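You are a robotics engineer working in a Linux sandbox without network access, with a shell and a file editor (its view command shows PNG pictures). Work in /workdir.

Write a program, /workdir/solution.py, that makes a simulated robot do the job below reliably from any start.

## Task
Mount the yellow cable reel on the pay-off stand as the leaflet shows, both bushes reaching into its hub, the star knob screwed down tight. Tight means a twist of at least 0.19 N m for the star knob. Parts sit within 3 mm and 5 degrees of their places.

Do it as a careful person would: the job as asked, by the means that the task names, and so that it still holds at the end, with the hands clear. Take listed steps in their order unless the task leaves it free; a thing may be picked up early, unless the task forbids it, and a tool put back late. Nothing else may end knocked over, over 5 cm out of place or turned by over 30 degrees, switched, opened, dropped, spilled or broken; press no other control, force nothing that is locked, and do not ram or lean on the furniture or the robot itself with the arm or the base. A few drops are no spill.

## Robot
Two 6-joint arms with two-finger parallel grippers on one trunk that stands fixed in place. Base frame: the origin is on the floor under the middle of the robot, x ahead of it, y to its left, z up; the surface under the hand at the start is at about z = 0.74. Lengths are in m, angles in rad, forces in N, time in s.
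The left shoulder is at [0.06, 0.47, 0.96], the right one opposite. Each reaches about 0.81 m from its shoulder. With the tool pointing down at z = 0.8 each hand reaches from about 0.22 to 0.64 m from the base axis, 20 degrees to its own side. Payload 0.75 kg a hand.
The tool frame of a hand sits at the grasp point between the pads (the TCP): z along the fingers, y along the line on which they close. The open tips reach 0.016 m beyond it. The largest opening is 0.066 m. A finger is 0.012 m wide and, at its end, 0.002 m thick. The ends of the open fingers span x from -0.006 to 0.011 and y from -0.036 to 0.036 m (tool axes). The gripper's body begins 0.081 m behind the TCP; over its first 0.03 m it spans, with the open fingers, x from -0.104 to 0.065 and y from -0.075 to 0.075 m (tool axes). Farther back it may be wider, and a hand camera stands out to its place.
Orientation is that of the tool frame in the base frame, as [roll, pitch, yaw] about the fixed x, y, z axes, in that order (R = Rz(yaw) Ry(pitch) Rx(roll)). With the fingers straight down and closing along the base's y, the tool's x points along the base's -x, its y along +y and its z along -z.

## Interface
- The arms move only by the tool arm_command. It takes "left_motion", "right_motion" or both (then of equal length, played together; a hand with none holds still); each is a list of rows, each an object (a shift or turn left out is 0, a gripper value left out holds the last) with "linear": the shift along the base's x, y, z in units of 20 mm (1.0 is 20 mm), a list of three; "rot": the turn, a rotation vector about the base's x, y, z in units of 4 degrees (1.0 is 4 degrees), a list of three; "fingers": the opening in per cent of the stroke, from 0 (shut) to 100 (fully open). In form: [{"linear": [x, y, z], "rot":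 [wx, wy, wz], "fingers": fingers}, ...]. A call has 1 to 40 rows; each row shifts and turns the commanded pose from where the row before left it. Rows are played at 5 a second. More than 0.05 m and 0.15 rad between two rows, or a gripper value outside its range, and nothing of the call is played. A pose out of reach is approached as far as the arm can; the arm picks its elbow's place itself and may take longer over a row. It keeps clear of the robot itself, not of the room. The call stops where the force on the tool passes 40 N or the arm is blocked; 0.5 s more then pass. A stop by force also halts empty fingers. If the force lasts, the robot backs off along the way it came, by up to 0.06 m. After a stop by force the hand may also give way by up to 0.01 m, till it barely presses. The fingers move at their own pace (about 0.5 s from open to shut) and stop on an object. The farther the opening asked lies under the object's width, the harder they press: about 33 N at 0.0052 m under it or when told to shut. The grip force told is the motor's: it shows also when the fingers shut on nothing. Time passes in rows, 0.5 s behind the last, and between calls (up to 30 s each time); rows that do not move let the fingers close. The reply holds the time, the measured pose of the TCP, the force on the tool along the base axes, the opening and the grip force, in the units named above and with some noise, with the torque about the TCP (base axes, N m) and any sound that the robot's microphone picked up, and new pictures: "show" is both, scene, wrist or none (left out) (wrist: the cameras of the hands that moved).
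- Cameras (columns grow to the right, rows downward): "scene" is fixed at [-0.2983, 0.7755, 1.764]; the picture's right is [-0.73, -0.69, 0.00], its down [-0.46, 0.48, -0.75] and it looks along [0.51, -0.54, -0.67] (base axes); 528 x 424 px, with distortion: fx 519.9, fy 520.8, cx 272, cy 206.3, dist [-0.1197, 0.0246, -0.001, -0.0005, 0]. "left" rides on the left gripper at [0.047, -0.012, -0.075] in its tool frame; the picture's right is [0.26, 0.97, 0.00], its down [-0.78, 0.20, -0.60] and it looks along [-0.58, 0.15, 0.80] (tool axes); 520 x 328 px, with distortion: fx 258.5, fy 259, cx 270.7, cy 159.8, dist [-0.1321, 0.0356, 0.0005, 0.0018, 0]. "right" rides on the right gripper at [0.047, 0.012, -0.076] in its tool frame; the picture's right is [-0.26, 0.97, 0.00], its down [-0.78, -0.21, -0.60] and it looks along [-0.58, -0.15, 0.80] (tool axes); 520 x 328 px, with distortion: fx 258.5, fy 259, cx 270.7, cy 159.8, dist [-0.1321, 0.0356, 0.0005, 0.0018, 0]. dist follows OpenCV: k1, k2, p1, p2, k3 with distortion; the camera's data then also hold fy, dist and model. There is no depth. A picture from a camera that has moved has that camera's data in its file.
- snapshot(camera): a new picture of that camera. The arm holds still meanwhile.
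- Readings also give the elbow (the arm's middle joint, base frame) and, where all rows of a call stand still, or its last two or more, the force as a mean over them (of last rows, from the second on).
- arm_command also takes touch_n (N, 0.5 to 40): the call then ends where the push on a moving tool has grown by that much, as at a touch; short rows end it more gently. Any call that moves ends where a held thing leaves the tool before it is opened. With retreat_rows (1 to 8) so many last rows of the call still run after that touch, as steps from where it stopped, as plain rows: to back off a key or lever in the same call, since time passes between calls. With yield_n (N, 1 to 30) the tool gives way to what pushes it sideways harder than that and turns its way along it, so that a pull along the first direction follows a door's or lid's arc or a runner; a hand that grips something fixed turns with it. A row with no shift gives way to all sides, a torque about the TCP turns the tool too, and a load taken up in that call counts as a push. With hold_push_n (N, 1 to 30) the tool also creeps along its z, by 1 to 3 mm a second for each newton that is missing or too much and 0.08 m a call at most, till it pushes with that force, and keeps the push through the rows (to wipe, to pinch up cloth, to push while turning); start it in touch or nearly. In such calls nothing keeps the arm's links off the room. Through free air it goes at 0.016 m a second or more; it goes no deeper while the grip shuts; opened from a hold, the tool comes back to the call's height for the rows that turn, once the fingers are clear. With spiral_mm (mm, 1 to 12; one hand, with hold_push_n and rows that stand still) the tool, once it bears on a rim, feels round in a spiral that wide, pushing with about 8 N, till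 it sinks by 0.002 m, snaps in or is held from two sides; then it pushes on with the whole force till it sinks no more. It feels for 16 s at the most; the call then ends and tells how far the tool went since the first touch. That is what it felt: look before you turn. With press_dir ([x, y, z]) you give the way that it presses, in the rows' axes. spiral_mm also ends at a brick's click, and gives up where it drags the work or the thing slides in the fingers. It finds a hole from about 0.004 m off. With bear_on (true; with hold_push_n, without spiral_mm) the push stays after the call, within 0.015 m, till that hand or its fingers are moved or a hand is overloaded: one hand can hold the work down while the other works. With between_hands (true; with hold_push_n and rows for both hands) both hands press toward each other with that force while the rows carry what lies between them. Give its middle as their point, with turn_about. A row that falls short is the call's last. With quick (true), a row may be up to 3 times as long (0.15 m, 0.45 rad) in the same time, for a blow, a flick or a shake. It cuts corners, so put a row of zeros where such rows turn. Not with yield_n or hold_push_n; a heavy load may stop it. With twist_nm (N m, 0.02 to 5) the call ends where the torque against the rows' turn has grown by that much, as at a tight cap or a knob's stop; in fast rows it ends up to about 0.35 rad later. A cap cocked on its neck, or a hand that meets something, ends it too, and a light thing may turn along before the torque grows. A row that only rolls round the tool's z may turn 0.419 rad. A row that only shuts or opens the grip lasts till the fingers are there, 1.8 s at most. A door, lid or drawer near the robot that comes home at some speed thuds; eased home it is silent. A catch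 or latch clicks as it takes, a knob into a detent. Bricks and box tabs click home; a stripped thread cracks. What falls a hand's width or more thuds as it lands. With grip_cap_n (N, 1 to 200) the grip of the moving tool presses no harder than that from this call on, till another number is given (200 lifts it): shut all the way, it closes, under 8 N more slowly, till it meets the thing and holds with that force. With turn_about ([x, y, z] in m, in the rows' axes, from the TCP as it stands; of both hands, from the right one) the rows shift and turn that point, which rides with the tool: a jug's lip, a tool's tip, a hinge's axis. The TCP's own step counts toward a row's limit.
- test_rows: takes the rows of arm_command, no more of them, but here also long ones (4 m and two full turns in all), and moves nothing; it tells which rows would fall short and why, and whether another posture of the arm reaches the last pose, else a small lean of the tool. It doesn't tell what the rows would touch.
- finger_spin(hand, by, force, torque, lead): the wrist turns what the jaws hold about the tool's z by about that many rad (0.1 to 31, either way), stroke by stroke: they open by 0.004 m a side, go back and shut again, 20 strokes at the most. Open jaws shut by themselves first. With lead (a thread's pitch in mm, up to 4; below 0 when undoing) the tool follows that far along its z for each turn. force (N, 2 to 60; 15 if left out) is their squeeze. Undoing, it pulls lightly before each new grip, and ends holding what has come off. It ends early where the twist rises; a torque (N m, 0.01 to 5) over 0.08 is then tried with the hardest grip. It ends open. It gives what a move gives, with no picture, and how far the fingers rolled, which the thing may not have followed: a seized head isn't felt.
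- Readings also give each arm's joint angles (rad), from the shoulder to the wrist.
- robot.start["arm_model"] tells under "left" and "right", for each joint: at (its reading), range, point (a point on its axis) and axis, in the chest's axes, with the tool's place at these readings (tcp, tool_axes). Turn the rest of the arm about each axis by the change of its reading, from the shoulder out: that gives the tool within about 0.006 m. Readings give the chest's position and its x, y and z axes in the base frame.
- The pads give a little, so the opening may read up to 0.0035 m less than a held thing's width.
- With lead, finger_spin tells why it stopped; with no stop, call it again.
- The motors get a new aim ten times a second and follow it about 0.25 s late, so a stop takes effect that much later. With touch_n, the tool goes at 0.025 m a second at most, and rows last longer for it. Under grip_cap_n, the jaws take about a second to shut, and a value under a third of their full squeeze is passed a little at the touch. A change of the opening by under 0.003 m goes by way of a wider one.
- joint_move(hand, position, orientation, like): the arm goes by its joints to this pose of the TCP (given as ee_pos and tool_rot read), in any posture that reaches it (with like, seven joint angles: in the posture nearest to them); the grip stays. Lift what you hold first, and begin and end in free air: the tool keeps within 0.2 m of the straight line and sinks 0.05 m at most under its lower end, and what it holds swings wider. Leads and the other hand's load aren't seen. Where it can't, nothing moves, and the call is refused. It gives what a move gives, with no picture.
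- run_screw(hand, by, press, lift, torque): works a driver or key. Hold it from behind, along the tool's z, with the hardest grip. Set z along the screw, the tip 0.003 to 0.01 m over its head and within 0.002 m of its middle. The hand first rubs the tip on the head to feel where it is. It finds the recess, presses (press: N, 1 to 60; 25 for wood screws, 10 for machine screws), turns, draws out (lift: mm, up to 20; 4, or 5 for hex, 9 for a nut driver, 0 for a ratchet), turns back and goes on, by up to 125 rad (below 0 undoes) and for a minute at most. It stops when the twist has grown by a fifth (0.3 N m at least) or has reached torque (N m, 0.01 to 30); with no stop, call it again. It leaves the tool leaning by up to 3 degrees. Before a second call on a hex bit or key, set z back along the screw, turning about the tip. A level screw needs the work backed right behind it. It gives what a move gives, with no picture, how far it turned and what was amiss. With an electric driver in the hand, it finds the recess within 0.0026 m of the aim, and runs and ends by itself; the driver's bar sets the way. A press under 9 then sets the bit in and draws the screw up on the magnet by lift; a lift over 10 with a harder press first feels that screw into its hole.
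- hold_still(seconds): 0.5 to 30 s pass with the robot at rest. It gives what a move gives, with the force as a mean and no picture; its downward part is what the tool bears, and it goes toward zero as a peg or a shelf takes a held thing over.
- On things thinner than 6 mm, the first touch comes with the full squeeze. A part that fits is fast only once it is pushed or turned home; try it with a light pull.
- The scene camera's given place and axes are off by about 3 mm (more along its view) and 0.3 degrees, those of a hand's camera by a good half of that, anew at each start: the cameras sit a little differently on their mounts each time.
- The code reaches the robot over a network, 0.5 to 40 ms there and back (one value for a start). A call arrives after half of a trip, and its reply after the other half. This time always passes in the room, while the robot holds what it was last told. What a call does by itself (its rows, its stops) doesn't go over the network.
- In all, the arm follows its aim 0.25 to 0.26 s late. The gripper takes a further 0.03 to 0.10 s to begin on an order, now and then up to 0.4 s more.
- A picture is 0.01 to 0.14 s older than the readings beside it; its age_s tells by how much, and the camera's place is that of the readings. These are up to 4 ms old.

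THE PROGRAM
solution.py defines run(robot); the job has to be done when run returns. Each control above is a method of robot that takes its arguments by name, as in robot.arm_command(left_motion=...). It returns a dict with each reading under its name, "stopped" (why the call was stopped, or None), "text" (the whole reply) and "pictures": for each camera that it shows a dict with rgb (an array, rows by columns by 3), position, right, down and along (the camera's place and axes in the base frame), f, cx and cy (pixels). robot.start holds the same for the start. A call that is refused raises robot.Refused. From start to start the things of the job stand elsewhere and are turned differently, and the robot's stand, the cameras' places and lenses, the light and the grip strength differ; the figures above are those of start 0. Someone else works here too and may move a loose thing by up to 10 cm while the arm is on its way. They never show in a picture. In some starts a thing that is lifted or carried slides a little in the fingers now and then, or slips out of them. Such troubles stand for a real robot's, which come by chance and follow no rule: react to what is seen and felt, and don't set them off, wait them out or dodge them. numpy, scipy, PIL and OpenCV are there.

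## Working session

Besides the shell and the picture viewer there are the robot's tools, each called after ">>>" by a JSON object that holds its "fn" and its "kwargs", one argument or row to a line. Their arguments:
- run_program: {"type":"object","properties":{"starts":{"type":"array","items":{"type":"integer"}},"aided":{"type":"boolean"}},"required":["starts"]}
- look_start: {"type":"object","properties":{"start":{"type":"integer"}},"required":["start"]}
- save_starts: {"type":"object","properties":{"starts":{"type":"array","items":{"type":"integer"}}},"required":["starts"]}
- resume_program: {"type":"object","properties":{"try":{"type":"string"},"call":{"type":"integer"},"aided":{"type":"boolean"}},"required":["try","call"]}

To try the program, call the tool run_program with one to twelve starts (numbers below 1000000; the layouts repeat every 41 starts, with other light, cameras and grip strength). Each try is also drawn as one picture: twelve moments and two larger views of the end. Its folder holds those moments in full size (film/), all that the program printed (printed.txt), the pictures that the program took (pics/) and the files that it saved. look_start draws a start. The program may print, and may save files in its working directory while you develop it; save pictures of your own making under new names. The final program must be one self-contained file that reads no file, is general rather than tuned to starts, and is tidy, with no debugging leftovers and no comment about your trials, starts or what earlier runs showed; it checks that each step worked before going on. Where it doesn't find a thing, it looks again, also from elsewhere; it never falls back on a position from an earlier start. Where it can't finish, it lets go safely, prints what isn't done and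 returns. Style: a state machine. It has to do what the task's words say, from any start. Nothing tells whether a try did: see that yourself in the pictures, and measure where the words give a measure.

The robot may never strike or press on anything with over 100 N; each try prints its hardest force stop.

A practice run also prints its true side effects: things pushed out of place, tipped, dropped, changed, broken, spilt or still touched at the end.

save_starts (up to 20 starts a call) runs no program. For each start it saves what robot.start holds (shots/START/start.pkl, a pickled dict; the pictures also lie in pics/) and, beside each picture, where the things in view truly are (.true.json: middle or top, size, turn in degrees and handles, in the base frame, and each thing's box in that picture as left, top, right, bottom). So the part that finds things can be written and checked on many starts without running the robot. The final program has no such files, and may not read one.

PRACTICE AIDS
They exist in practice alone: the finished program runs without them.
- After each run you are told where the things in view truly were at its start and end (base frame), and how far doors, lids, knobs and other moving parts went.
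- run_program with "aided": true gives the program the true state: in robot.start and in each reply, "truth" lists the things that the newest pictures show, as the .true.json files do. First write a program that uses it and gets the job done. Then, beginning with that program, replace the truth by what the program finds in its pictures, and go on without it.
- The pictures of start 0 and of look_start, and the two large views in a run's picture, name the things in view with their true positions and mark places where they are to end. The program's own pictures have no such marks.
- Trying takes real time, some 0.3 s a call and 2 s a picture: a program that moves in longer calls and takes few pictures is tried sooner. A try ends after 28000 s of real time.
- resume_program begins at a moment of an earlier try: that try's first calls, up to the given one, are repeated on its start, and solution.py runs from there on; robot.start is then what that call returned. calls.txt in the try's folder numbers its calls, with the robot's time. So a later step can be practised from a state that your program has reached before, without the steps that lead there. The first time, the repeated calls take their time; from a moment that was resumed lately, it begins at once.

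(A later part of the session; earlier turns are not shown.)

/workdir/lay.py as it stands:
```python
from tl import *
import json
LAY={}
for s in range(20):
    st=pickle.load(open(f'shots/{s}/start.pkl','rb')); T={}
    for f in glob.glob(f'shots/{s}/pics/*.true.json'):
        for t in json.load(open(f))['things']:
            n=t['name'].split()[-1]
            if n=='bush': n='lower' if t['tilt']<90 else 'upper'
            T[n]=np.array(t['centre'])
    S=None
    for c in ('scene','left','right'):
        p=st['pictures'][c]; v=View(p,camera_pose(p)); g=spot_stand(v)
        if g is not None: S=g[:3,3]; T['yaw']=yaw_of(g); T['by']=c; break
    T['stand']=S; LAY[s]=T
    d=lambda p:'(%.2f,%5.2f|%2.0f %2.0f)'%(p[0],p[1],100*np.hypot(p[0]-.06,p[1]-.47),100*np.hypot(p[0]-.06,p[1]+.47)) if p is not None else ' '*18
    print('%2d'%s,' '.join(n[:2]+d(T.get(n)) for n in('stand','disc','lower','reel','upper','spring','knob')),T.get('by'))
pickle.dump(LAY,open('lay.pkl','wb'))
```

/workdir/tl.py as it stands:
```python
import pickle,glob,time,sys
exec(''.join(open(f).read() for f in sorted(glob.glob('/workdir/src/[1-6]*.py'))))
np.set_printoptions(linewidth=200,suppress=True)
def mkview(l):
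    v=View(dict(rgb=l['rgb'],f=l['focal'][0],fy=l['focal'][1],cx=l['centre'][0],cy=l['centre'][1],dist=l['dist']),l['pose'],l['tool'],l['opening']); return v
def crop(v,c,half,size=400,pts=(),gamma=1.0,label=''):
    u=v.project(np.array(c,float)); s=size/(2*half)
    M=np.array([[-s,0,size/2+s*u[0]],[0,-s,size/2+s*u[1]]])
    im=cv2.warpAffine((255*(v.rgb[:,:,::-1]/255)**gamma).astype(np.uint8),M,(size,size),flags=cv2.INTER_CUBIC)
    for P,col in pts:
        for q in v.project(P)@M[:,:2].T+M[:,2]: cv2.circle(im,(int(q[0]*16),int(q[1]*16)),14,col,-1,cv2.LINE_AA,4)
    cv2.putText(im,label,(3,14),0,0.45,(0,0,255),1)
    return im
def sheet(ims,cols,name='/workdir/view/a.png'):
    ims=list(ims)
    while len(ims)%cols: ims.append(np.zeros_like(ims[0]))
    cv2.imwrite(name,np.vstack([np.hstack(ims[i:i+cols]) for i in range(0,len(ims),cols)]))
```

```bash
cd /workdir; python3 lay.py; ls runs; ls runs/013_start16; tail -60 runs/013_start16/printed.txt; tail -70 runs/013_start16/replies.txt
```

```text
 0 st(0.39, 0.10|50 66) di(0.43,-0.04|63 57) lo(0.45,-0.20|78 47) re(0.46, 0.33|43 89) up(0.33,-0.10|63 46) sp(0.26, 0.14|39 64) kn(0.53,-0.14|77 57) right
 1 st(0.40, 0.08|51 64) di(0.26, 0.04|48 54) lo(0.28,-0.07|59 46) re(0.49, 0.26|48 85) up(0.40,-0.15|71 47) sp(0.47,-0.25|83 46) kn(0.36,-0.07|62 50) scene
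 2 st(0.50,-0.04|67 62) di(0.33,-0.04|58 51) lo(0.34,-0.23|76 37) re(0.55, 0.24|54 87) up(0.56,-0.16|80 59) sp(0.35,-0.12|66 45) kn(0.61,-0.26|91 59) scene
 3 st(0.54,-0.08|73 62) di(0.41,-0.22|77 42) lo(0.46,-0.48|103 40) re(0.53, 0.14|57 77) up(0.54,-0.22|84 54) sp(0.40,-0.37|90 36) kn(0.61,-0.44|106 55) scene
 4 st(0.40, 0.02|56 60) di(0.25,-0.06|56 45) lo(0.49,-0.28|87 48) re(0.38, 0.27|38 81) up(0.36,-0.17|71 43) sp(0.28,-0.24|75 32) kn(0.51,-0.12|74 57) scene
 5 st(0.50, 0.12|56 74) di(0.37,-0.18|72 42) lo(0.35,-0.29|81 34) re(0.42, 0.42|37 97) up(0.37, 0.01|56 57) sp(0.45,-0.13|72 52) kn(0.57,-0.09|75 63) scene
 6 st(0.50, 0.06|60 69) di(0.36,-0.33|86 33) lo(0.63,-0.29|95 59) re(0.46, 0.38|41 94) up(0.36,-0.12|67 46) sp(0.54,-0.24|86 53) kn(0.60,-0.07|77 67) scene
 7 st(0.40, 0.08|52 64) di(0.43,-0.30|86 40) lo(0.24,-0.07|57 44) re(0.34, 0.27|34 79) up(0.33,-0.15|67 42) sp(0.39,-0.08|64 51) kn(0.45,-0.11|70 53) scene
 8 st(0.50, 0.11|56 73) di(0.36, 0.01|54 57) lo(0.46,-0.24|82 46) re(0.47, 0.33|44 89) up(0.42,-0.10|67 51) sp(0.33, 0.12|44 65) kn(0.56,-0.21|85 56) scene
 9 st(0.40, 0.12|49 68) di(0.55,-0.23|85 55) lo(0.43,-0.02|61 58) re(0.30, 0.32|28 83) up(0.33,-0.02|56 53) sp(0.52,-0.09|72 60) kn(0.53, 0.12|58 75) scene
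10 st(0.50, 0.09|59 71) di(0.47,-0.24|82 47) lo(0.34,-0.29|81 33) re(0.48, 0.32|44 89) up(0.54,-0.10|74 61) sp(0.30,-0.16|68 39) kn(0.39,-0.09|65 51) left
11 st(0.40, 0.07|52 64) di(0.33,-0.22|74 37) lo(0.27,-0.05|56 47) re(0.36, 0.25|37 78) up(0.37,-0.11|66 48) sp(0.44,-0.13|71 51) kn(0.27,-0.34|84 24) left
12 st(0.39, 0.06|52 63) di(0.40,-0.08|64 51) lo(0.48,-0.09|70 57) re(0.40, 0.29|38 83) up(0.30,-0.15|66 40) sp(0.46,-0.15|73 51) kn(0.25,-0.02|52 49) scene
13 st(0.40,-0.03|60 55) di                   lo                   re                   up                   sp                   kn                   scene
14 st(0.39, 0.06|53 62) di                   lo                   re                   up                   sp                   kn                   scene
15 st(0.45,-0.08|68 55) di                   lo                   re                   up                   sp                   kn                   scene
16 st(0.45,-0.07|66 56) di(0.32,-0.09|62 46) lo(0.36,-0.21|74 40) re(0.50, 0.22|51 82) up(0.56,-0.18|82 58) sp(0.42,-0.38|92 37) kn(0.51,-0.28|87 49) scene
17 st(0.44,-0.02|62 59) di(0.28,-0.06|57 47) lo(0.62,-0.34|98 57) re(0.46, 0.23|46 80) up(0.51,-0.28|87 49) sp(0.49,-0.18|78 52) kn(0.29,-0.23|74 33) scene
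18 st(0.50,-0.08|70 58) di(0.42,-0.48|101 36) lo(0.56,-0.21|84 56) re(0.46, 0.17|50 75) up(0.55,-0.33|93 51) sp(0.34,-0.37|89 29) kn(0.35,-0.09|63 48) scene
19 st(0.38, 0.00|56 57) di(0.44,-0.22|78 45) lo(0.32,-0.39|89 27) re(0.36, 0.23|39 76) up(0.28,-0.20|70 35) sp(0.38,-0.13|68 47) kn(0.26,-0.09|59 43) left
002_start1
003_start0
004_start0
005_start0
006_start0
007_start0
007_start7
008_start0
009_start16
010_start16
011_start10
012_start16
013_start16
014_start16
calls.txt
film
film.png
log.pkl
pics
printed.txt
replies.txt
solution.py
  seen [ 0.5615 -0.1918  0.7383] 0.99 102
  gap 0.009194320230515684
   rot [ 0.46 -0.48  0.23] pos [ 0.4 -0.4  2.3]
   rot [-0.33  0.3  -0.44] pos [ 0.2 -0.5 -0.6] [-10.8  -5.9   1.5]
  grip 0.0508 rot [-0.56  0.21 -0.58] pos [ 1.4  0.3 -0.7] [4.9 1.6 2.2]
  inhand lifted 0.84 76 [ 0.6 -0.1 -0.2] [-0.5 -2.   0.2] open 0.0508 F [ 4.4  1.9 -3.9]
  inhand over 0.88 79 [ 0.  -0.2 -0. ] [ 0.  -0.1  0.1] open 0.0508 F [7.8 7.7 0. ]
  settle False rot [-0.61  0.2   0.39] pos [-1.5 -2.7 -4. ]
  down 0.145 rot [ 0.21  0.21 -0.38] pos [-0.8  0.1  1.9] [1.1 0.6 1.4]
  down 0.13 rot [-0.04 -0.35  0.08] pos [0.2 0.6 1.3] [1.1 1.2 2.2]
  down 0.115 rot [0.14 0.05 0.03] pos [-0.  -0.4  2.7] [-1.  -1.3  8.3]
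   [stop 169] stopped in row 5 (right hand): the force on the tool changed by as much as was asked; the commanded pose now lies on the row's line, as far along as the tool got
  down 0.1 rot [ 0.69 -0.32 -0.72] pos [ 1.4 -0.3 13.4] [-0.3 -0.9  4.3]
  inhand down 0.88 79 [-2.3  1.9  0.6] [ 1.2  0.8 -2.3] open 0.0508 F [-0.3 -0.3  3.4]
    truth flanged bush [0.447, -0.08, 0.868] 176 -129.0
spring lean 0 turn 0 cost 2.0
  seen [ 0.4166 -0.3838  0.7396] 0.69 38
  gap 0.07727666702516094
   rot [0.12 0.24 0.02] pos [-0.9  0.7 -0.4]
   rot [ 0.04 -0.03 -0.27] pos [-0.1  1.3  1.3] [ 4.5  1.7 -3.9]
  grip 0.0269 rot [ 0.33  0.03 -0.27] pos [-0.9  1.9  1.3] [3.1 0.7 0. ]
  inhand lifted 0.76 27 [-0.6  0.3  0. ] [-1.9  1.5  3.9] open 0.0269 F [-1.1 -0.7 -2.9]
  inhand over 0.13 4 [ 3.3 -1.8 -0. ] [-1.6  0.5 -0.1] open 0.0269 F [1.6 2.  2.3]
  settle False rot [-0.1  -0.1  -0.04] pos [ 0.3 -0.5  2.4]
  down 0.145 rot [0.05 0.03 0.26] pos [-2.3 -0.2 -5.2] [7.4 6.2 8.1]
  down 0.13 rot [ 0.69 -0.08  0.08] pos [-0.6  0.8  9.4] [-0.6  0.  10. ]
  down 0.115 rot [ 1.39 -1.87  0.23] pos [ 1.7  3.2 19.2] [ 0.   0.3 22. ]
   [stop 202] stopped in row 5 (right hand): the force on the tool changed by as much as was asked; the commanded pose now lies on the row's line, as far along as the tool got
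  down 0.112 rot [ 1.93 -1.02 -0.22] pos [ 2.2  3.2 20.2] [2.3 3.1 2.2]
  inhand down 0.11 4 [-2.7  1.4  0.1] [0.4 0.2 0.8] open 0.0265 F [3.7 2.7 3. ]
    truth brake spring [0.448, -0.077, 0.89] 4 160.0
knob lean 0 turn -29 cost 2.7
  seen [ 0.5055 -0.2879  0.7396] 0.86 95
  gap 0.04034481143433555
   rot [-0.21 -0.13 -0.39] pos [ 0.5 -1.   1. ]
   rot [-0.62  0.59 -0.19] pos [-1.9 -2.3 -1. ] [-3.7 -0.3  0.4]
  grip 0.0479 rot [-0.88  0.4  -0.17] pos [-1.3 -3.3 -1.2] [-3.1 -1.4  1.5]
  inhand lifted 0.87 90 [-0.4  0.   0.1] [-0.9 -4.   1. ] open 0.0479 F [ 1.   0.5 -4.8]
  inhand over 0.92 96 [-0.4  0.1 -0.1] [ 0.1  0.3 -0.2] open 0.0479 F [2.3 2.1 1.8]
  settle False rot [0.11 0.28 0.04] pos [-0.4  0.   1.5]
False
wound knob at [  0.   -2.2 154.3] tilt 0.6 yaw 105 F [9.3 8.4 0.5] M [-0.08  0.13 -0.01] open 0.0479
False
near knob at [ -1.    1.8 155.8] tilt 0.5 yaw 105 F [ 0.2 -0.1 -4.7] M [ 0.1  -0.17 -0.01] open 0.0478
    truth star knob [0.446, -0.078, 0.908] 1 75.0
   [stop 252] stopped in row 1 (right hand): the force on the tool changed by as much as was asked; the commanded pose now lies on the row's line, as far along as the tool got
down knob at [ -0.3   0.9 155.9] tilt 0.2 yaw 105 F [0.8 0.9 0. ] M [0.01 0.1  0.  ] open 0.0478
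    truth star knob [0.447, -0.079, 0.908] 0 75.0
  inhand on 0.88 91 [0.2 0.2 0.6] [ 0.4 -0.1 -0.6] open 0.0478 F [0.  0.5 0.1]
push knob at [  1.9   2.3 150.8] tilt 1.1 yaw 105 F [ 3.7  3.  11.3] M [-0.28  0.18  0.  ] open 0.0478
    truth star knob [0.449, -0.077, 0.903] 1 75.0
turn knob at [  5.9  -0.3 151.7] tilt 6.3 yaw 45 F [-4.  -4.9  2.6] M [-0.07  0.09 -0.01] open 0.0478
    truth star knob [0.452, -0.079, 0.904] 6 15.0
turn knob at [ 10.2   0.9 152.6] tilt 10.1 yaw -15 F [-6.8 -7.3  9. ] M [-0.05  0.09  0.03] open 0.0478
    truth star knob [0.455, -0.077, 0.905] 11 -45.0
turn knob at [ 12.7   2.3 150.3] tilt 10.5 yaw -76 F [-4.5 -5.2  7.6] M [-0.04 -0.08  0.07] open 0.0478
    truth star knob [0.458, -0.076, 0.903] 9 -108.0
turn knob at [ 14.3   2.2 152.1] tilt 8.4 yaw -128 F [ 2.  -0.1 11.3] M [-0.19  0.12  0.01] open 0.0478
    truth star knob [0.456, -0.081, 0.903] 4 -160.0
  inhand turned 0.78 80 [1.3 6.6 1.1] [ 1.4 -0.7 -0.1] open 0.0478 F [ 1.6  0.4 12.1]
right_elbow: [0.2286, -0.2826, 1.1371]
right joints allow a turn about the tool's z of: [2.793, -3.142]
--- 260 snapshot {'camera': 'scene'}
taken
--- 261 arm_command {'right_motion': 12, 'hold_push_n': 6, 'turn_about': [0.0024876498095721677, -0.004195049727987246, -0.02409205880681531]}
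t: 352.9
left_ee_pos: [0.2941, 0.4781, 1.0198]
left_tool_rot: [3.084, 0.009, 3.133]
left_ft_force: [0.0, -0.5, -0.3]
left_mean force: [0.06, -0.12, 0.06]
left_torque: [-0.01, 0.01, -0.02]
left_gripper_width: 0.0654
left_finger_force: 0.1
left_joint angles: [0.016, -0.41, 0.0, 2.114, -0.059, 1.431, 0.014]
left_elbow: [-0.0064, 0.4724, 1.2565]
right_ee_pos: [0.4563, -0.0737, 0.9151]
right_tool_rot: [-3.03, 0.058, 2.808]
right_ft_force: [-4.5, -5.2, 7.6]
right_mean force: [1.78, 1.13, 11.99]
right_torque: [-0.04, -0.08, 0.07]
right_gripper_width: 0.0478
right_finger_force: 32.1
right_joint angles: [0.82, 0.935, 0.0, 0.559, -0.099, 1.726, 1.145]
right_elbow: [0.2471, -0.2683, 1.0882]
right joints allow a turn about the tool's z of: [1.745, -4.189]
--- 262 snapshot {'camera': 'scene'}
taken
--- 263 arm_command {'right_motion': 12, 'hold_push_n': 6, 'turn_about': [-0.00010172387008106076, -0.004008261146554143, -0.024251549150140495]}
t: 355.3
left_ee_pos: [0.2941, 0.4781, 1.0198]
left_tool_rot: [3.084, 0.009, 3.133]
left_ft_force: [-0.1, 0.5, -0.2]
left_torque: [0.0, 0.04, -0.01]
left_gripper_width: 0.0654
left_finger_force: 0.0
left_joint angles: [0.016, -0.41, 0.0, 2.114, -0.059, 1.431, 0.014]
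left_elbow: [-0.0064, 0.4724, 1.2565]
right_ee_pos: [0.4601, -0.0763, 0.9186]
right_tool_rot: [-3.035, 0.054, 1.913]
right_ft_force: [2.0, -0.1, 11.3]
right_torque: [-0.19, 0.12, 0.01]
right_gripper_width: 0.0478
right_finger_force: 31.8
right_joint angles: [0.778, 1.1, 0.0, 0.223, -0.003, 1.939, 2.007]
right_elbow: [0.27, -0.2627, 1.0412]
right hand out of reach, approached as far as the arm can: row 9 (row 9: the arm is stretched; short by 0.0 m and 0.07 rad)
right joints allow a turn about the tool's z of: [0.349, -0.349]
--- 264 snapshot {'camera': 'scene'}
taken
--- 265 arm_command {'right_motion': 1, 'show': 'wrist'}
t: 356.1
left_ee_pos: [0.2941, 0.4781, 1.0198]
left_tool_rot: [3.084, 0.009, 3.133]
left_ft_force: [0.2, -0.2, 0.7]
left_mean force: [0.02, 0.44, 0.06]
left_torque: [0.02, 0.01, 0.0]
left_gripper_width: 0.0654
left_finger_force: 0.0
left_joint angles: [0.016, -0.41, 0.0, 2.114, -0.059, 1.431, 0.014]
left_elbow: [-0.0064, 0.4724, 1.2565]
right_ee_pos: [0.4601, -0.0763, 0.9186]
right_tool_rot: [-3.035, 0.054, 1.911]
right_ft_force: [1.6, 0.4, 12.1]
right_mean force: [1.07, 0.34, 11.9]
right_torque: [-0.21, 0.13, 0.0]
right_gripper_width: 0.0478
right_finger_force: 31.6
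right_joint angles: [0.778, 1.098, 0.0, 0.225, -0.003, 1.937, 2.011]
right_elbow: [0.27, -0.2627, 1.0412]
right joints allow a turn about the tool's z of: [0.349, -0.349]
```

View /workdir/start0/pics/000_scene.png

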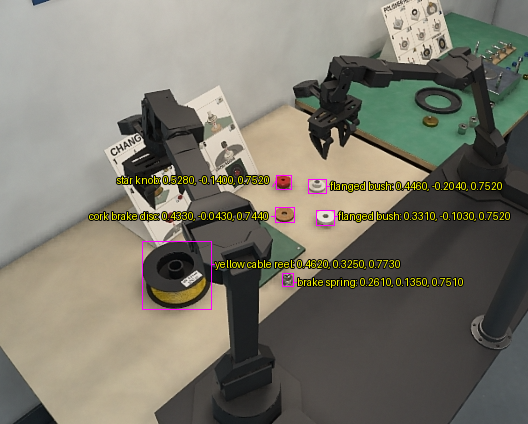

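```bash
cd /workdir; cat exp.py; cat fr4.py; python3 fr4.py 2>&1 | head -120
```

```text
def run(robot):
    robot=Spy(robot); a=Arm(robot,'right'); L=Arm(robot,'left'); park(L)
    a.move(make_pose([.44,-.09,.93],tool_axes(45*DEG))); a.command([{}]*4)
    q0=a.joints.copy(); qc=q0.copy()
    for j,st in ((3,.3),(5,.3),(4,.3),(0,.15),(2,.45),(1,.6)):
        out=[]
        for s in [1]*4+[-1]*8+[1]*4+[0]:
            A=a.chain.forward(qc)[0]; qc[j]+=s*st*DEG; e=step_between(A,a.chain.forward(qc)[0])
            a.command([{'linear':(e[3:]/.02).tolist(),'rot':(e[:3]/4/DEG).tolist()},{},{}])
            out.append(np.r_[(qc-q0)[j],a.joints-q0]/DEG)
        print('joint',j)
        for r in np.array(out).T: print(' '.join('%5.2f'%v for v in r))
    dump()
from tl import *
from scipy.optimize import least_squares
def records(run,side):
    D=pickle.load(open(run+'/log.pkl','rb')); s=int(run.split('start')[1].strip('/'))
    class Rb: start=pickle.load(open(f'shots/{s%41}/start.pkl','rb'))
    a=Arm(Rb,side); cmd=a.chain.forward(a.joints)[0]; rec=[]
    for i,(k,kw,x) in enumerate(D['calls']):
        if k!='arm_command': continue
        rows=kw.get(side+'_motion'); q0=a.joints; a.take(x)
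        if not rows: continue
        for r in rows: cmd=nudged(cmd,np.r_[np.array(r.get('rot',[0,0,0]))*4*DEG,np.array(r.get('linear',[0,0,0]))*.02])
        if x['stopped'] or 'hold_push_n' in kw: break
        rec.append(dict(i=i+1,q=a.joints,dq=a.joints-q0,cmd=cmd,rest=sum(not r for r in rows),n=len(rows),op=a.opening))
    return a,rec
def lags(a,rec,off):
    out=[]
    for r in rec:
        c=r['cmd']@make_pose((0,0,0),rotation(off[:3])); c[:3,3]+=off[3:]
        q=a.chain.solve(c,r['q']); out.append(np.degrees(q-r['q']) if q is not None else np.zeros(6))
    return np.array(out)
if __name__=='__main__':
  side=sys.argv[2]; a,rec=records(sys.argv[1],side)
  dq=np.degrees([r['dq'] for r in rec]); ok=np.abs(dq)>.4
  def res(x):
    L=lags(a,rec,np.r_[x[:3],0,0,0]); return np.hstack([(L[:,j]-np.sign(dq[:,j])*x[3+k])[ok[:,j]] for k,j in enumerate((3,5))]+[(L[:,4]-np.sign(dq[:,4])*x[5]-x[6])[ok[:,4]]])
  x=least_squares(res,np.zeros(7),diff_step=1e-4,loss='soft_l1',f_scale=.1,x_scale=[.01]*3+[1]*4).x; print(np.degrees(x[:3]),x[3:],res(x).std())
  L=lags(a,rec,np.r_[x[:3],0,0,0])
  for r,l,d in list(zip(rec,L,dq))[int(sys.argv[3]):int(sys.argv[4])]: print('%3d'%r['i'],np.degrees(r['q'][1:3]).round(0),' | '.join('%6.2f %5.2f'%(u,v) for u,v in zip(d,l)),r['n'],r['rest'])
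Traceback (most recent call last):
  File "/workdir/fr4.py", line 22, in <module>
    side=sys.argv[2]; a,rec=records(sys.argv[1],side)
         ~~~~~~~~^^^
IndexError: list index out of range
```

```bash
cd /workdir; cat runs/014_start16/printed.txt; python3 fr4.py runs/013_start16 right 14 110
```

```text
joint 3
 0.30  0.60  0.90  1.20  0.90  0.60  0.30  0.00 -0.30 -0.60 -0.90 -1.20 -0.90 -0.60 -0.30  0.00  0.00
 0.00 -0.00  0.01  0.03  0.02  0.01 -0.00 -0.01 -0.01 -0.01  0.01 -0.01  0.02  0.00 -0.05 -0.05 -0.05
 0.04  0.01  0.04  0.04  0.08  0.15  0.13  0.10  0.10  0.13  0.18  0.17  0.20  0.17  0.26  0.22  0.25
-0.08 -0.01 -0.02  0.04 -0.03 -0.19 -0.14 -0.02  0.02 -0.05 -0.00  0.03 -0.00  0.00 -0.16 -0.09 -0.17
-0.00  0.58  0.58  0.86  0.86  0.58  0.58  0.29 -0.23 -0.23 -0.64 -1.16 -0.88 -0.82 -0.12 -0.12 -0.12
 0.05 -0.11 -0.24 -0.18 -0.15 -0.07 -0.11 -0.42 -0.34 -0.31 -0.59 -0.43 -0.32 -0.12 -0.21 -0.19 -0.14
 0.00 -0.05 -0.04 -0.04 -0.05 -0.04 -0.05 -0.04  0.00  0.00 -0.34 -0.42 -0.42 -0.45 -0.45 -0.44 -0.44
joint 5
 0.30  0.60  0.90  1.20  0.90  0.60  0.30 -0.00 -0.30 -0.60 -0.90 -1.20 -0.90 -0.60 -0.30 -0.00 -0.00
 0.01  0.01  0.01  0.01  0.01  0.01  0.00  0.02  0.02 -0.01  0.02  0.02  0.02  0.02  0.02  0.01  0.01
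 0.31  0.27  0.32  0.31  0.27  0.27  0.26  0.35  0.37  0.35  0.35  0.35  0.35  0.33  0.33  0.25  0.32
-0.27 -0.18 -0.26 -0.21 -0.14 -0.13 -0.10 -0.25 -0.30 -0.27 -0.27 -0.27 -0.26 -0.22 -0.22 -0.02 -0.13
-0.06 -0.05 -0.05 -0.05 -0.05 -0.05  0.00 -0.06 -0.06 -0.00 -0.06 -0.07 -0.07 -0.06 -0.06 -0.00 -0.01
-0.44 -0.49 -0.41 -0.44 -0.47 -0.49 -0.50 -0.33 -0.30 -0.31 -0.31 -0.30 -0.32 -0.34 -0.34 -0.45 -0.30
-0.22  0.18  0.58  0.59  0.59  0.42  0.05 -0.21 -0.20 -0.52 -0.90 -1.18 -1.18 -0.89 -0.89 -0.62 -0.62
joint 4
 0.30  0.60  0.90  1.20  0.90  0.60  0.30  0.00 -0.30 -0.60 -0.90 -1.20 -0.90 -0.60 -0.30  0.00  0.00
 0.00 -0.01 -0.03 -0.01  0.01 -0.02  0.02  0.02 -0.01 -0.00 -0.01  0.02  0.01 -0.02 -0.01 -0.01 -0.01
 0.30  0.32  0.29  0.25  0.29  0.38  0.36  0.28  0.37  0.35  0.34  0.39  0.34  0.39  0.20  0.23  0.30
-0.07 -0.07  0.32  0.36 -0.14 -0.33 -0.27 -0.10 -0.22 -0.17 -0.14 -0.17 -0.05  0.31  0.61  0.51  0.35
-0.01 -0.06 -0.07 -0.08  0.05  0.05 -0.06  0.06  0.06  0.06 -0.06 -0.05 -0.05 -0.06 -0.06 -0.06 -0.06
-0.35  0.04  0.37  0.66  1.00  0.75  0.21 -0.12 -0.49 -0.52 -0.72 -1.43 -1.49 -1.10 -0.86 -0.79 -0.70
-0.63 -0.18 -0.25 -0.35 -0.16 -0.19 -0.20 -0.16 -0.19 -0.19 -0.24 -0.21 -0.22 -0.25 -0.24 -0.24 -0.24
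joint 0
 0.15  0.30  0.45  0.60  0.45  0.30  0.15  0.00 -0.15 -0.30 -0.45 -0.60 -0.45 -0.30 -0.15  0.00  0.00
-0.00  0.14  0.30  0.46  0.46  0.44  0.24  0.06 -0.05 -0.18 -0.32 -0.52 -0.52 -0.46 -0.18 -0.15 -0.14
 0.28  0.33  0.29  0.30  0.30  0.30  0.34  0.37  0.30  0.41  0.38  0.43  0.36  0.31  0.41  0.36  0.38
 0.38  0.30 -0.04 -0.11 -0.12 -0.12  0.16  0.11  0.25  0.01  0.05 -0.20 -0.11 -0.06  0.08  0.12  0.05
-0.06 -0.06 -0.06 -0.06 -0.06 -0.00  0.06  0.17  0.17  0.17  0.17  0.17  0.17  0.17  0.06  0.06  0.05
-0.71 -0.63 -0.19 -0.14 -0.12 -0.12 -0.55 -0.48 -0.54 -0.42 -0.25  0.06 -0.08 -0.07 -0.31 -0.31 -0.26
-0.23 -0.15 -0.21 -0.11 -0.11 -0.25 -0.28 -0.25 -0.30 -0.43 -0.28 -0.24 -0.24 -0.18 -0.07 -0.04 -0.15
joint 2
 0.45  0.90  1.35  1.80  1.35  0.90  0.45  0.00 -0.45 -0.90 -1.35 -1.80 -1.35 -0.90 -0.45  0.00  0.00
-0.11 -0.13 -0.11 -0.10 -0.11 -0.09 -0.10 -0.09 -0.11 -0.10 -0.10 -0.12 -0.11 -0.08 -0.09 -0.06 -0.05
 0.48  0.48  0.39  0.42  0.40  0.42  0.33  0.36  0.43  0.42  0.35  0.32  0.27  0.38  0.40  0.41  0.39
 0.31  0.68  1.07  1.62  1.49  0.99  0.72  0.04 -0.39 -1.34 -1.51 -1.52 -1.35 -1.35 -0.82  0.01  0.03
 0.05  0.05 -0.01 -0.01  0.15  0.16  0.16  0.17  0.17  0.06 -0.05  0.01  0.01 -0.10  0.06 -0.06 -0.06
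-0.33 -0.41 -0.49 -0.50 -0.10 -0.04 -0.19 -0.11 -0.26  0.24  0.13 -0.46 -0.58 -0.46 -0.38 -0.47 -0.47
-0.23 -0.25 -0.23 -0.16 -0.24 -0.21 -0.23 -0.22 -0.25 -0.22 -0.21 -0.24 -0.23 -0.18 -0.21 -0.17 -0.17
joint 1
 0.60  1.20  1.80  2.40  1.80  1.20  0.60  0.00 -0.60 -1.20 -1.80 -2.40 -1.80 -1.20 -0.60  0.00  0.00
-0.07 -0.06 -0.04 -0.03 -0.04 -0.05 -0.05 -0.05 -0.04 -0.05 -0.05 -0.05 -0.05 -0.02 -0.06 -0.07 -0.07
 0.46  0.92  1.77  2.00  1.99  2.05  1.98  1.58  0.89  0.38 -0.13 -0.86 -0.85 -0.84 -0.74 -0.10 -0.10
-0.05 -0.13  0.03 -0.03  0.07 -0.08 -0.02  0.07 -0.13 -0.17 -0.07  0.00 -0.02 -0.01  0.17  0.04  0.06
-0.06  0.05  0.16  0.05  0.05  0.04  0.16  0.05  0.05  0.06 -0.06 -0.05 -0.05  0.06  0.07  0.06  0.06
-0.23 -0.22 -0.30 -0.42 -0.40 -0.13 -0.40 -0.39 -0.42 -0.32 -0.14 -0.29 -0.38 -0.30 -0.58 -0.46 -0.48
-0.18 -0.18 -0.17 -0.10 -0.10 -0.16 -0.18 -0.17 -0.16 -0.17 -0.11 -0.16 -0.16 -0.15 -0.19 -0.20 -0.20
[-0.73961582 -0.51890526  0.082072  ] [ 0.10356791  0.06892335  0.18398564 -0.4652483 ] 0.2651175273819883
 28 [21. 88.]  56.65  0.01 |  42.87  0.27 | -34.08 -1.07 |  -4.89 -0.38 | -10.14 -0.39 |  52.85  0.22 13 0
 29 [30. 98.]   0.11  0.13 |   9.34  0.82 |   9.78 -0.72 |  -0.66 -0.19 | -20.68 -0.43 |   1.87  0.41 4 0
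 30 [30. 98.]   0.00  0.13 |   0.06  0.76 |   0.01 -0.73 |  -0.00 -0.19 |  -0.07 -0.36 |   0.00  0.40 1 1
 31 [34. 96.]  -0.55 -0.09 |   3.71  0.49 |  -1.71 -1.22 |   0.20  0.29 |  -1.50 -0.76 |  -0.13 -0.11 2 0
 32 [34. 96.]   0.01 -0.09 |   0.02 -1.18 |   0.50 -0.15 |  -0.60  0.26 |  -0.34 -0.82 |   0.02 -0.29 2 1
 33 [34. 97.]  -0.04 -0.04 |  -0.21 -1.23 |   0.18 -0.31 |   1.01  0.31 |  -0.38 -0.51 |  -0.44  0.04 2 1
 34 [36. 96.]   0.03 -0.02 |   2.71  0.48 |  -0.15 -1.08 |  -1.19  0.12 |  -3.04 -0.47 |   1.25 -0.09 4 1
 35 [37. 97.]  -0.01  0.00 |   0.17  0.66 |   0.62 -0.50 |   0.66  0.40 |   0.35 -0.13 |  -0.83 -0.16 2 1
 36 [37. 96.]   0.12 -0.09 |   0.33  0.60 |  -0.68 -1.38 |  -0.43 -0.03 |  -0.46 -0.56 |   0.17  0.40 2 1
 37 [37. 96.]   0.03 -0.12 |   0.20  0.40 |  -0.30 -1.09 |  -0.18  0.16 |  -0.09 -0.47 |   0.67 -0.27 3 2
 38 [34. 96.]  -0.08 -0.04 |  -3.63 -1.04 |  -0.20 -1.19 |   0.85  0.25 |   4.29 -0.20 |  -1.14 -0.05 3 0
 39 [34. 96.]   0.00 -0.04 |  -0.00 -1.04 |  -0.07 -1.12 |   0.00  0.25 |   0.07 -0.27 |   0.00 -0.05 1 1
 40 [21. 87.]  -0.04 -0.02 | -12.70 -0.99 |  -8.91 -1.10 |   1.11  0.29 |  21.56 -0.36 |  -1.95 -0.14 5 0
 41 [39. 57.] -12.61 -0.04 |  18.20  0.47 | -30.12 -1.67 |   5.60  0.10 |  10.72  0.18 | -52.98 -0.24 7 0
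 42 [39. 58.]   0.77 -0.05 |   0.11 -1.53 |   1.01 -0.18 |  -1.91 -0.02 |  -1.48 -0.51 |   0.10  0.35 2 1
 43 [39. 58.]  -0.00 -0.05 |  -0.00 -1.53 |  -0.01 -0.17 |  -0.00 -0.02 |   0.02 -0.52 |   0.00  0.35 1 1
 44 [39. 59.]  -0.51 -0.13 |  -0.46 -1.85 |   0.92  0.29 |   1.15  0.12 |  -0.87 -0.83 |   0.48 -0.04 2 1
 45 [38. 59.]   0.08  0.18 |  -0.50 -1.67 |   0.75 -0.01 |  -0.64 -0.17 |  -0.50 -0.63 |  -0.62 -0.29 2 1
 46 [38. 59.]   0.17  0.09 |  -0.17  0.04 |  -0.26 -1.03 |   0.50  0.09 |   0.39 -0.26 |   0.09  0.25 2 1
 47 [38. 59.]  -0.05 -0.20 |   0.17  0.21 |  -0.23 -0.82 |  -0.60 -0.15 |  -0.73 -0.34 |   0.31  0.04 2 1
 48 [38. 60.]  -0.05 -0.20 |   0.00  0.36 |   0.99 -0.55 |   0.35  0.39 |   0.73  0.07 |  -0.17 -0.38 2 1
 49 [39. 58.]   0.01 -0.20 |   0.61 -0.00 |  -1.79 -0.67 |   0.08  0.28 |  -0.04 -0.68 |   0.09 -0.50 2 1
 50 [39. 59.]  -0.01 -0.21 |   0.00 -1.82 |   1.09  0.22 |  -0.29  0.01 |   0.06 -0.85 |  -0.44 -0.18 2 1
 51 [38. 59.]   0.01 -0.20 |  -0.53 -1.66 |  -0.06 -0.95 |   0.27  0.45 |  -0.59 -0.46 |   0.69 -0.11 2 1
 52 [38. 61.]  -0.13 -0.09 |   0.20  0.03 |   2.03  0.16 |  -0.03 -0.15 |  -1.86 -0.75 |  -0.85 -0.08 4 2
 53 [39. 63.]   0.02  0.13 |   0.99  0.19 |   1.85 -0.19 |  -0.13 -0.09 |  -2.78 -0.55 |   0.62  0.16 5 2
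 54 [40. 64.]   0.08  0.14 |   1.01  0.21 |   0.91 -0.09 |   0.16  0.12 |  -1.77 -0.82 |  -0.52  0.10 4 2
 55 [42. 65.]   0.04  0.13 |   1.19  0.02 |   1.13  0.08 |  -0.29 -0.25 |  -2.35 -0.89 |   0.52  0.31 4 2
 56 [43. 67.]  -0.09  0.19 |   0.90  0.37 |   1.85 -0.27 |   0.52  0.03 |  -3.05 -0.70 |  -0.33  0.02 5 2
 57 [45. 67.]   0.15  0.10 |   2.29  0.08 |   0.42 -0.07 |  -0.62 -0.21 |  -2.11 -1.01 |   0.15  0.36 5 2
 58 [45. 68.]  -0.04 -0.07 |  -0.09 -1.23 |   0.61 -0.59 |   0.29  0.41 |  -1.07 -0.45 |   0.08 -0.16 3 2
 59 [45. 68.]  -0.01 -0.06 |  -0.02 -1.20 |   0.02 -0.62 |   0.00  0.40 |  -0.00 -0.45 |  -0.01 -0.15 1 1
 60 [45. 68.]  -0.03 -0.03 |  -0.02 -1.19 |   0.03 -0.65 |   0.24  0.16 |  -0.37 -0.08 |  -0.13 -0.02 3 2
 61 [40. 56.]  -0.03 -0.02 |  -4.96 -2.24 | -11.64  0.06 |  -0.10  0.24 |  17.21 -0.82 |   0.21 -0.06 6 0
 62 [40. 56.]  -0.01 -0.00 |  -0.16 -2.08 |   0.13 -0.06 |  -0.00  0.25 |  -0.08 -0.74 |  -0.02 -0.04 3 2
 63 [40. 56.]   0.00 -0.00 |   0.03 -2.10 |  -0.11  0.04 |  -0.00  0.25 |   0.08 -0.82 |   0.01 -0.05 1 1
 64 [-24. 122.] -43.78 -0.18 | -63.30  0.07 |  65.74  0.33 |  -1.03  0.16 |   1.19 -0.70 |   0.78 -0.39 15 0
 66 [13. 99.]  39.09  0.08 |  36.91  0.39 | -23.00 -1.22 |   1.42 -0.02 | -11.23  0.10 | -31.30 -0.17 12 0
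 67 [ 24. 107.]   0.56  0.09 |  10.28  0.24 |   8.03  0.39 |  -1.68  0.03 | -19.19 -1.15 |   1.28 -0.02 4 0
 68 [ 23. 107.]   0.00  0.09 |  -0.01  0.26 |   0.13  0.26 |   0.01  0.02 |  -0.24 -0.91 |  -0.01 -0.00 1 1
 69 [ 26. 109.]  -0.26  0.04 |   2.48  0.35 |   1.47 -0.04 |   1.45 -0.11 |  -4.16 -0.59 |  -1.18  0.30 2 0
 70 [ 26. 108.]   0.25  0.20 |   0.21  0.30 |  -0.50 -0.97 |  -1.21 -0.19 |   0.48 -0.14 |   1.26  0.14 2 1
 71 [ 29. 109.]   0.18 -0.04 |   3.23  0.38 |   0.63 -0.06 |   0.59  0.27 |  -3.97 -0.67 |  -0.42 -0.39 5 1
 72 [ 30. 108.]  -0.42  0.02 |   0.21  0.34 |  -0.48 -0.85 |  -0.13 -0.25 |   0.47 -0.45 |  -0.64  0.11 2 1
 73 [ 30. 109.]   0.26  0.18 |  -0.05 -1.07 |   0.34  0.10 |  -0.18 -0.09 |  -0.46 -0.98 |   0.78  0.29 2 1
 74 [ 30. 109.]   0.09  0.09 |  -0.05 -1.02 |   0.07  0.04 |   0.04 -0.13 |  -0.08 -0.90 |   0.17  0.12 3 2
 75 [ 26. 108.]  -0.05  0.14 |  -3.75 -1.32 |  -0.90 -0.56 |  -0.05 -0.04 |   4.83 -0.62 |  -0.05  0.12 3 0
 76 [ 26. 108.]   0.01  0.13 |  -0.01 -1.32 |  -0.06 -0.50 |  -0.00 -0.04 |   0.08 -0.70 |  -0.10  0.22 1 1
 77 [12. 98.]   0.18 -0.08 | -13.80 -1.40 |  -9.85 -0.14 |  -0.20  0.27 |  23.37 -0.69 |   0.24 -0.19 5 0
 78 [44. 46.]   4.45  0.01 |  32.08 -0.18 | -51.81 -0.53 |  -0.11  0.11 |  21.05 -0.37 |  29.60  0.13 6 0
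 79 [44. 47.]  -0.30 -0.20 |   0.30 -0.47 |   0.73 -0.09 |   0.11  0.26 |  -1.02 -0.37 |  -0.32 -0.12 2 1
 80 [44. 47.]  -0.06 -0.15 |  -0.00 -0.47 |   0.02 -0.11 |   0.18  0.09 |   0.09 -0.46 |   0.06 -0.18 1 1
 81 [44. 47.]  -0.07 -0.12 |  -0.43 -2.02 |   0.12  0.26 |   0.37  0.01 |  -0.33 -0.84 |  -0.11 -0.10 2 1
 82 [44. 50.]  -0.11  0.03 |  -0.22 -1.96 |   3.05  0.43 |  -0.59 -0.06 |  -3.32 -0.74 |  -0.12  0.48 4 2
 83 [44. 53.]   0.06  0.23 |   0.13 -0.27 |   2.74  0.06 |   0.89  0.11 |  -2.72 -0.49 |   0.32  0.34 5 2
 84 [44. 55.]   0.19  0.11 |   0.47  0.24 |   2.05 -0.74 |  -0.78 -0.03 |  -2.57  0.03 |  -0.32  0.08 4 2
 85 [46. 55.]  -0.18 -0.05 |   1.48  0.02 |   0.11 -0.13 |   0.57  0.34 |  -1.14 -0.58 |   0.43  0.25 4 2
 86 [47. 58.]   0.10 -0.08 |   1.03 -0.05 |   2.83 -0.66 |  -0.35 -0.02 |  -4.11  0.05 |  -0.33 -0.12 5 2
 87 [48. 58.]  -0.10 -0.00 |   1.53 -0.25 |   0.16 -0.05 |   0.36  0.36 |  -1.21 -0.81 |   0.17 -0.20 5 2
 88 [49. 59.]   0.14  0.09 |   0.30  0.14 |   1.45 -0.42 |  -0.41  0.05 |  -2.45 -0.56 |  -0.22 -0.31 4 2
 89 [49. 59.]   0.00  0.09 |   0.02  0.11 |   0.02 -0.43 |   0.00  0.05 |  -0.04 -0.52 |  -0.00 -0.31 1 1
 90 [49. 60.]  -0.01  0.10 |   0.05  0.06 |   0.16 -0.60 |   0.06 -0.02 |  -0.38 -0.15 |  -0.23 -0.08 3 2
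 91 [45. 47.]   0.16 -0.07 |  -3.75 -2.02 | -12.92 -0.52 |  -0.12  0.13 |  16.71 -0.02 |   0.17 -0.16 6 0
 92 [45. 46.]  -0.05 -0.02 |  -0.02 -2.00 |  -0.64  0.12 |   0.23 -0.09 |   0.65 -0.67 |  -0.00 -0.16 3 2
 93 [45. 46.]  -0.01 -0.02 |   0.02 -2.03 |  -0.10  0.22 |  -0.00 -0.09 |   0.07 -0.75 |  -0.00 -0.16 1 1
 94 [-23. 122.] -44.40 -0.11 | -68.18 -0.07 |  76.10  0.49 |  -0.20  0.10 |  -9.41 -0.57 |   0.43 -0.17 15 0
137 [53. 33.]  23.89  0.12 |  76.92 -0.09 | -89.47 -1.44 |  15.54  0.13 |  14.40 -0.11 | -84.23 -0.25 18 0
138 [54. 51.]  -0.96 -0.08 |   0.61 -0.28 |  18.31  0.07 |   0.28  0.10 | -20.54 -0.58 |  -6.89 -0.06 4 0
139 [54. 51.]  -0.00 -0.08 |   0.10 -0.38 |   0.11 -0.04 |   0.03  0.07 |  -0.13 -0.46 |   0.03 -0.09 1 1
140 [56. 52.]   0.76  0.17 |   1.48 -0.15 |   0.83 -0.46 |   0.10  0.01 |  -1.79 -0.60 |   0.45  0.18 2 0
141 [56. 51.]   0.02  0.15 |   0.04  0.26 |  -0.91 -1.34 |  -0.57  0.01 |  -0.27 -0.33 |  -0.16 -0.18 2 1
142 [56. 52.]   0.03  0.11 |   0.35  0.16 |   0.41 -0.34 |   0.69  0.41 |   0.55 -0.08 |   0.47 -0.17 2 1
143 [56. 51.]  -0.14  0.02 |   0.31 -0.10 |  -0.92 -0.71 |  -0.29  0.01 |  -0.07 -0.89 |  -0.64 -0.37 2 1
144 [56. 52.]   0.26  0.10 |  -0.07 -1.06 |   1.67 -0.57 |   0.48  0.21 |  -0.59 -0.54 |   0.31 -0.03 2 1
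145 [56. 51.]  -0.45  0.14 |   0.00 -1.22 |  -1.62 -1.06 |  -0.54 -0.13 |   0.78 -0.30 |  -0.40 -0.12 2 1
146 [56. 51.]   0.50  0.18 |   0.09 -1.60 |   0.64  0.11 |   0.34  0.25 |  -0.53 -0.82 |   0.49  0.13 2 1
147 [56. 52.]  -0.27 -0.02 |  -0.25 -1.69 |   0.66 -0.51 |  -0.30 -0.12 |   0.06 -0.15 |  -0.45 -0.01 2 1
148 [56. 51.]   0.19  0.10 |  -0.23 -1.43 |  -1.28 -1.03 |   0.31  0.23 |   0.20 -0.27 |   0.68  0.05 2 1
149 [58. 53.]  -0.27 -0.00 |   1.85  0.35 |   1.91 -0.42 |   0.45 -0.06 |  -3.46 -0.33 |  -1.88  0.26 5 1
150 [59. 51.]   0.15  0.22 |   0.95  0.10 |  -1.43 -1.02 |  -0.60 -0.09 |   1.20 -0.17 |   1.39 -0.02 2 1
151 [59. 51.]   0.11  0.11 |   0.36 -0.26 |  -0.74 -0.28 |  -0.30  0.20 |   0.29 -0.46 |   0.44 -0.47 3 2
152 [57. 50.]   0.03  0.08 |  -2.37 -1.90 |  -0.40 -0.68 |  -0.21  0.09 |   2.75  0.06 |   0.51  0.02 3 0
153 [57. 50.]  -0.00  0.08 |  -0.00 -1.90 |  -0.06 -0.62 |  -0.01  0.09 |   0.06  0.00 |   0.02 -0.00 1 1
154 [53. 29.]  -0.06  0.12 |  -3.49 -0.79 | -21.56  0.26 |  -0.12  0.12 |  24.33 -0.75 |   6.78 -0.22 5 0
155 [31. 69.]  20.80 -0.07 | -22.02 -1.98 |  40.10  0.74 | -16.23 -0.04 | -29.72 -1.02 |  82.83  0.19 11 0
156 [30. 72.]  -1.16  0.09 |  -0.98 -1.97 |   3.12  0.70 |   2.98 -0.03 |  -3.74 -1.07 |  -1.28  0.06 2 1
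157 [30. 72.]  -0.00  0.09 |  -0.00 -1.96 |  -0.01  0.72 |  -0.00 -0.03 |   0.02 -1.08 |   0.00  0.06 1 1
158 [30. 72.]   0.50  0.22 |  -0.02 -0.30 |   0.16  0.65 |  -1.02 -0.12 |  -0.47 -0.82 |   0.56  0.11 2 1
159 [30. 72.]  -0.05 -0.08 |   0.36 -0.32 |  -0.09  0.05 |   0.77  0.16 |   0.74 -0.66 |  -0.75  0.13 2 1
160 [30. 72.]   0.05 -0.19 |   0.03 -0.36 |  -0.01 -0.03 |  -0.95  0.23 |  -0.54 -1.16 |   1.15 -0.19 2 1
161 [30. 72.]  -0.17 -0.14 |  -0.02 -1.71 |  -0.25  0.07 |   1.18  0.29 |   0.19 -0.61 |  -1.08 -0.24 2 1
162 [30. 73.]  -0.04  0.20 |  -0.08 -1.68 |   1.13  0.17 |  -0.50 -0.30 |  -0.72 -0.57 |  -0.10  0.61 2 1
163 [30. 72.]   0.08  0.23 |  -0.03 -0.26 |  -0.89 -0.92 |  -0.24 -0.10 |   0.70 -0.04 |   0.58  0.48 2 1
164 [30. 71.]   0.00  0.25 |   0.01 -0.21 |  -0.68 -0.30 |   0.41  0.01 |   0.00 -0.72 |  -0.03 -0.02 2 1
165 [30. 73.]  -0.00  0.26 |   0.00 -0.20 |   1.38  0.00 |  -0.40 -0.33 |  -0.21 -0.57 |  -0.48  0.34 2 1
166 [31. 73.]   0.02  0.28 |   0.62 -0.04 |   0.85  0.12 |   0.47 -0.04 |  -2.04 -0.84 |   0.65  0.46 4 2
```

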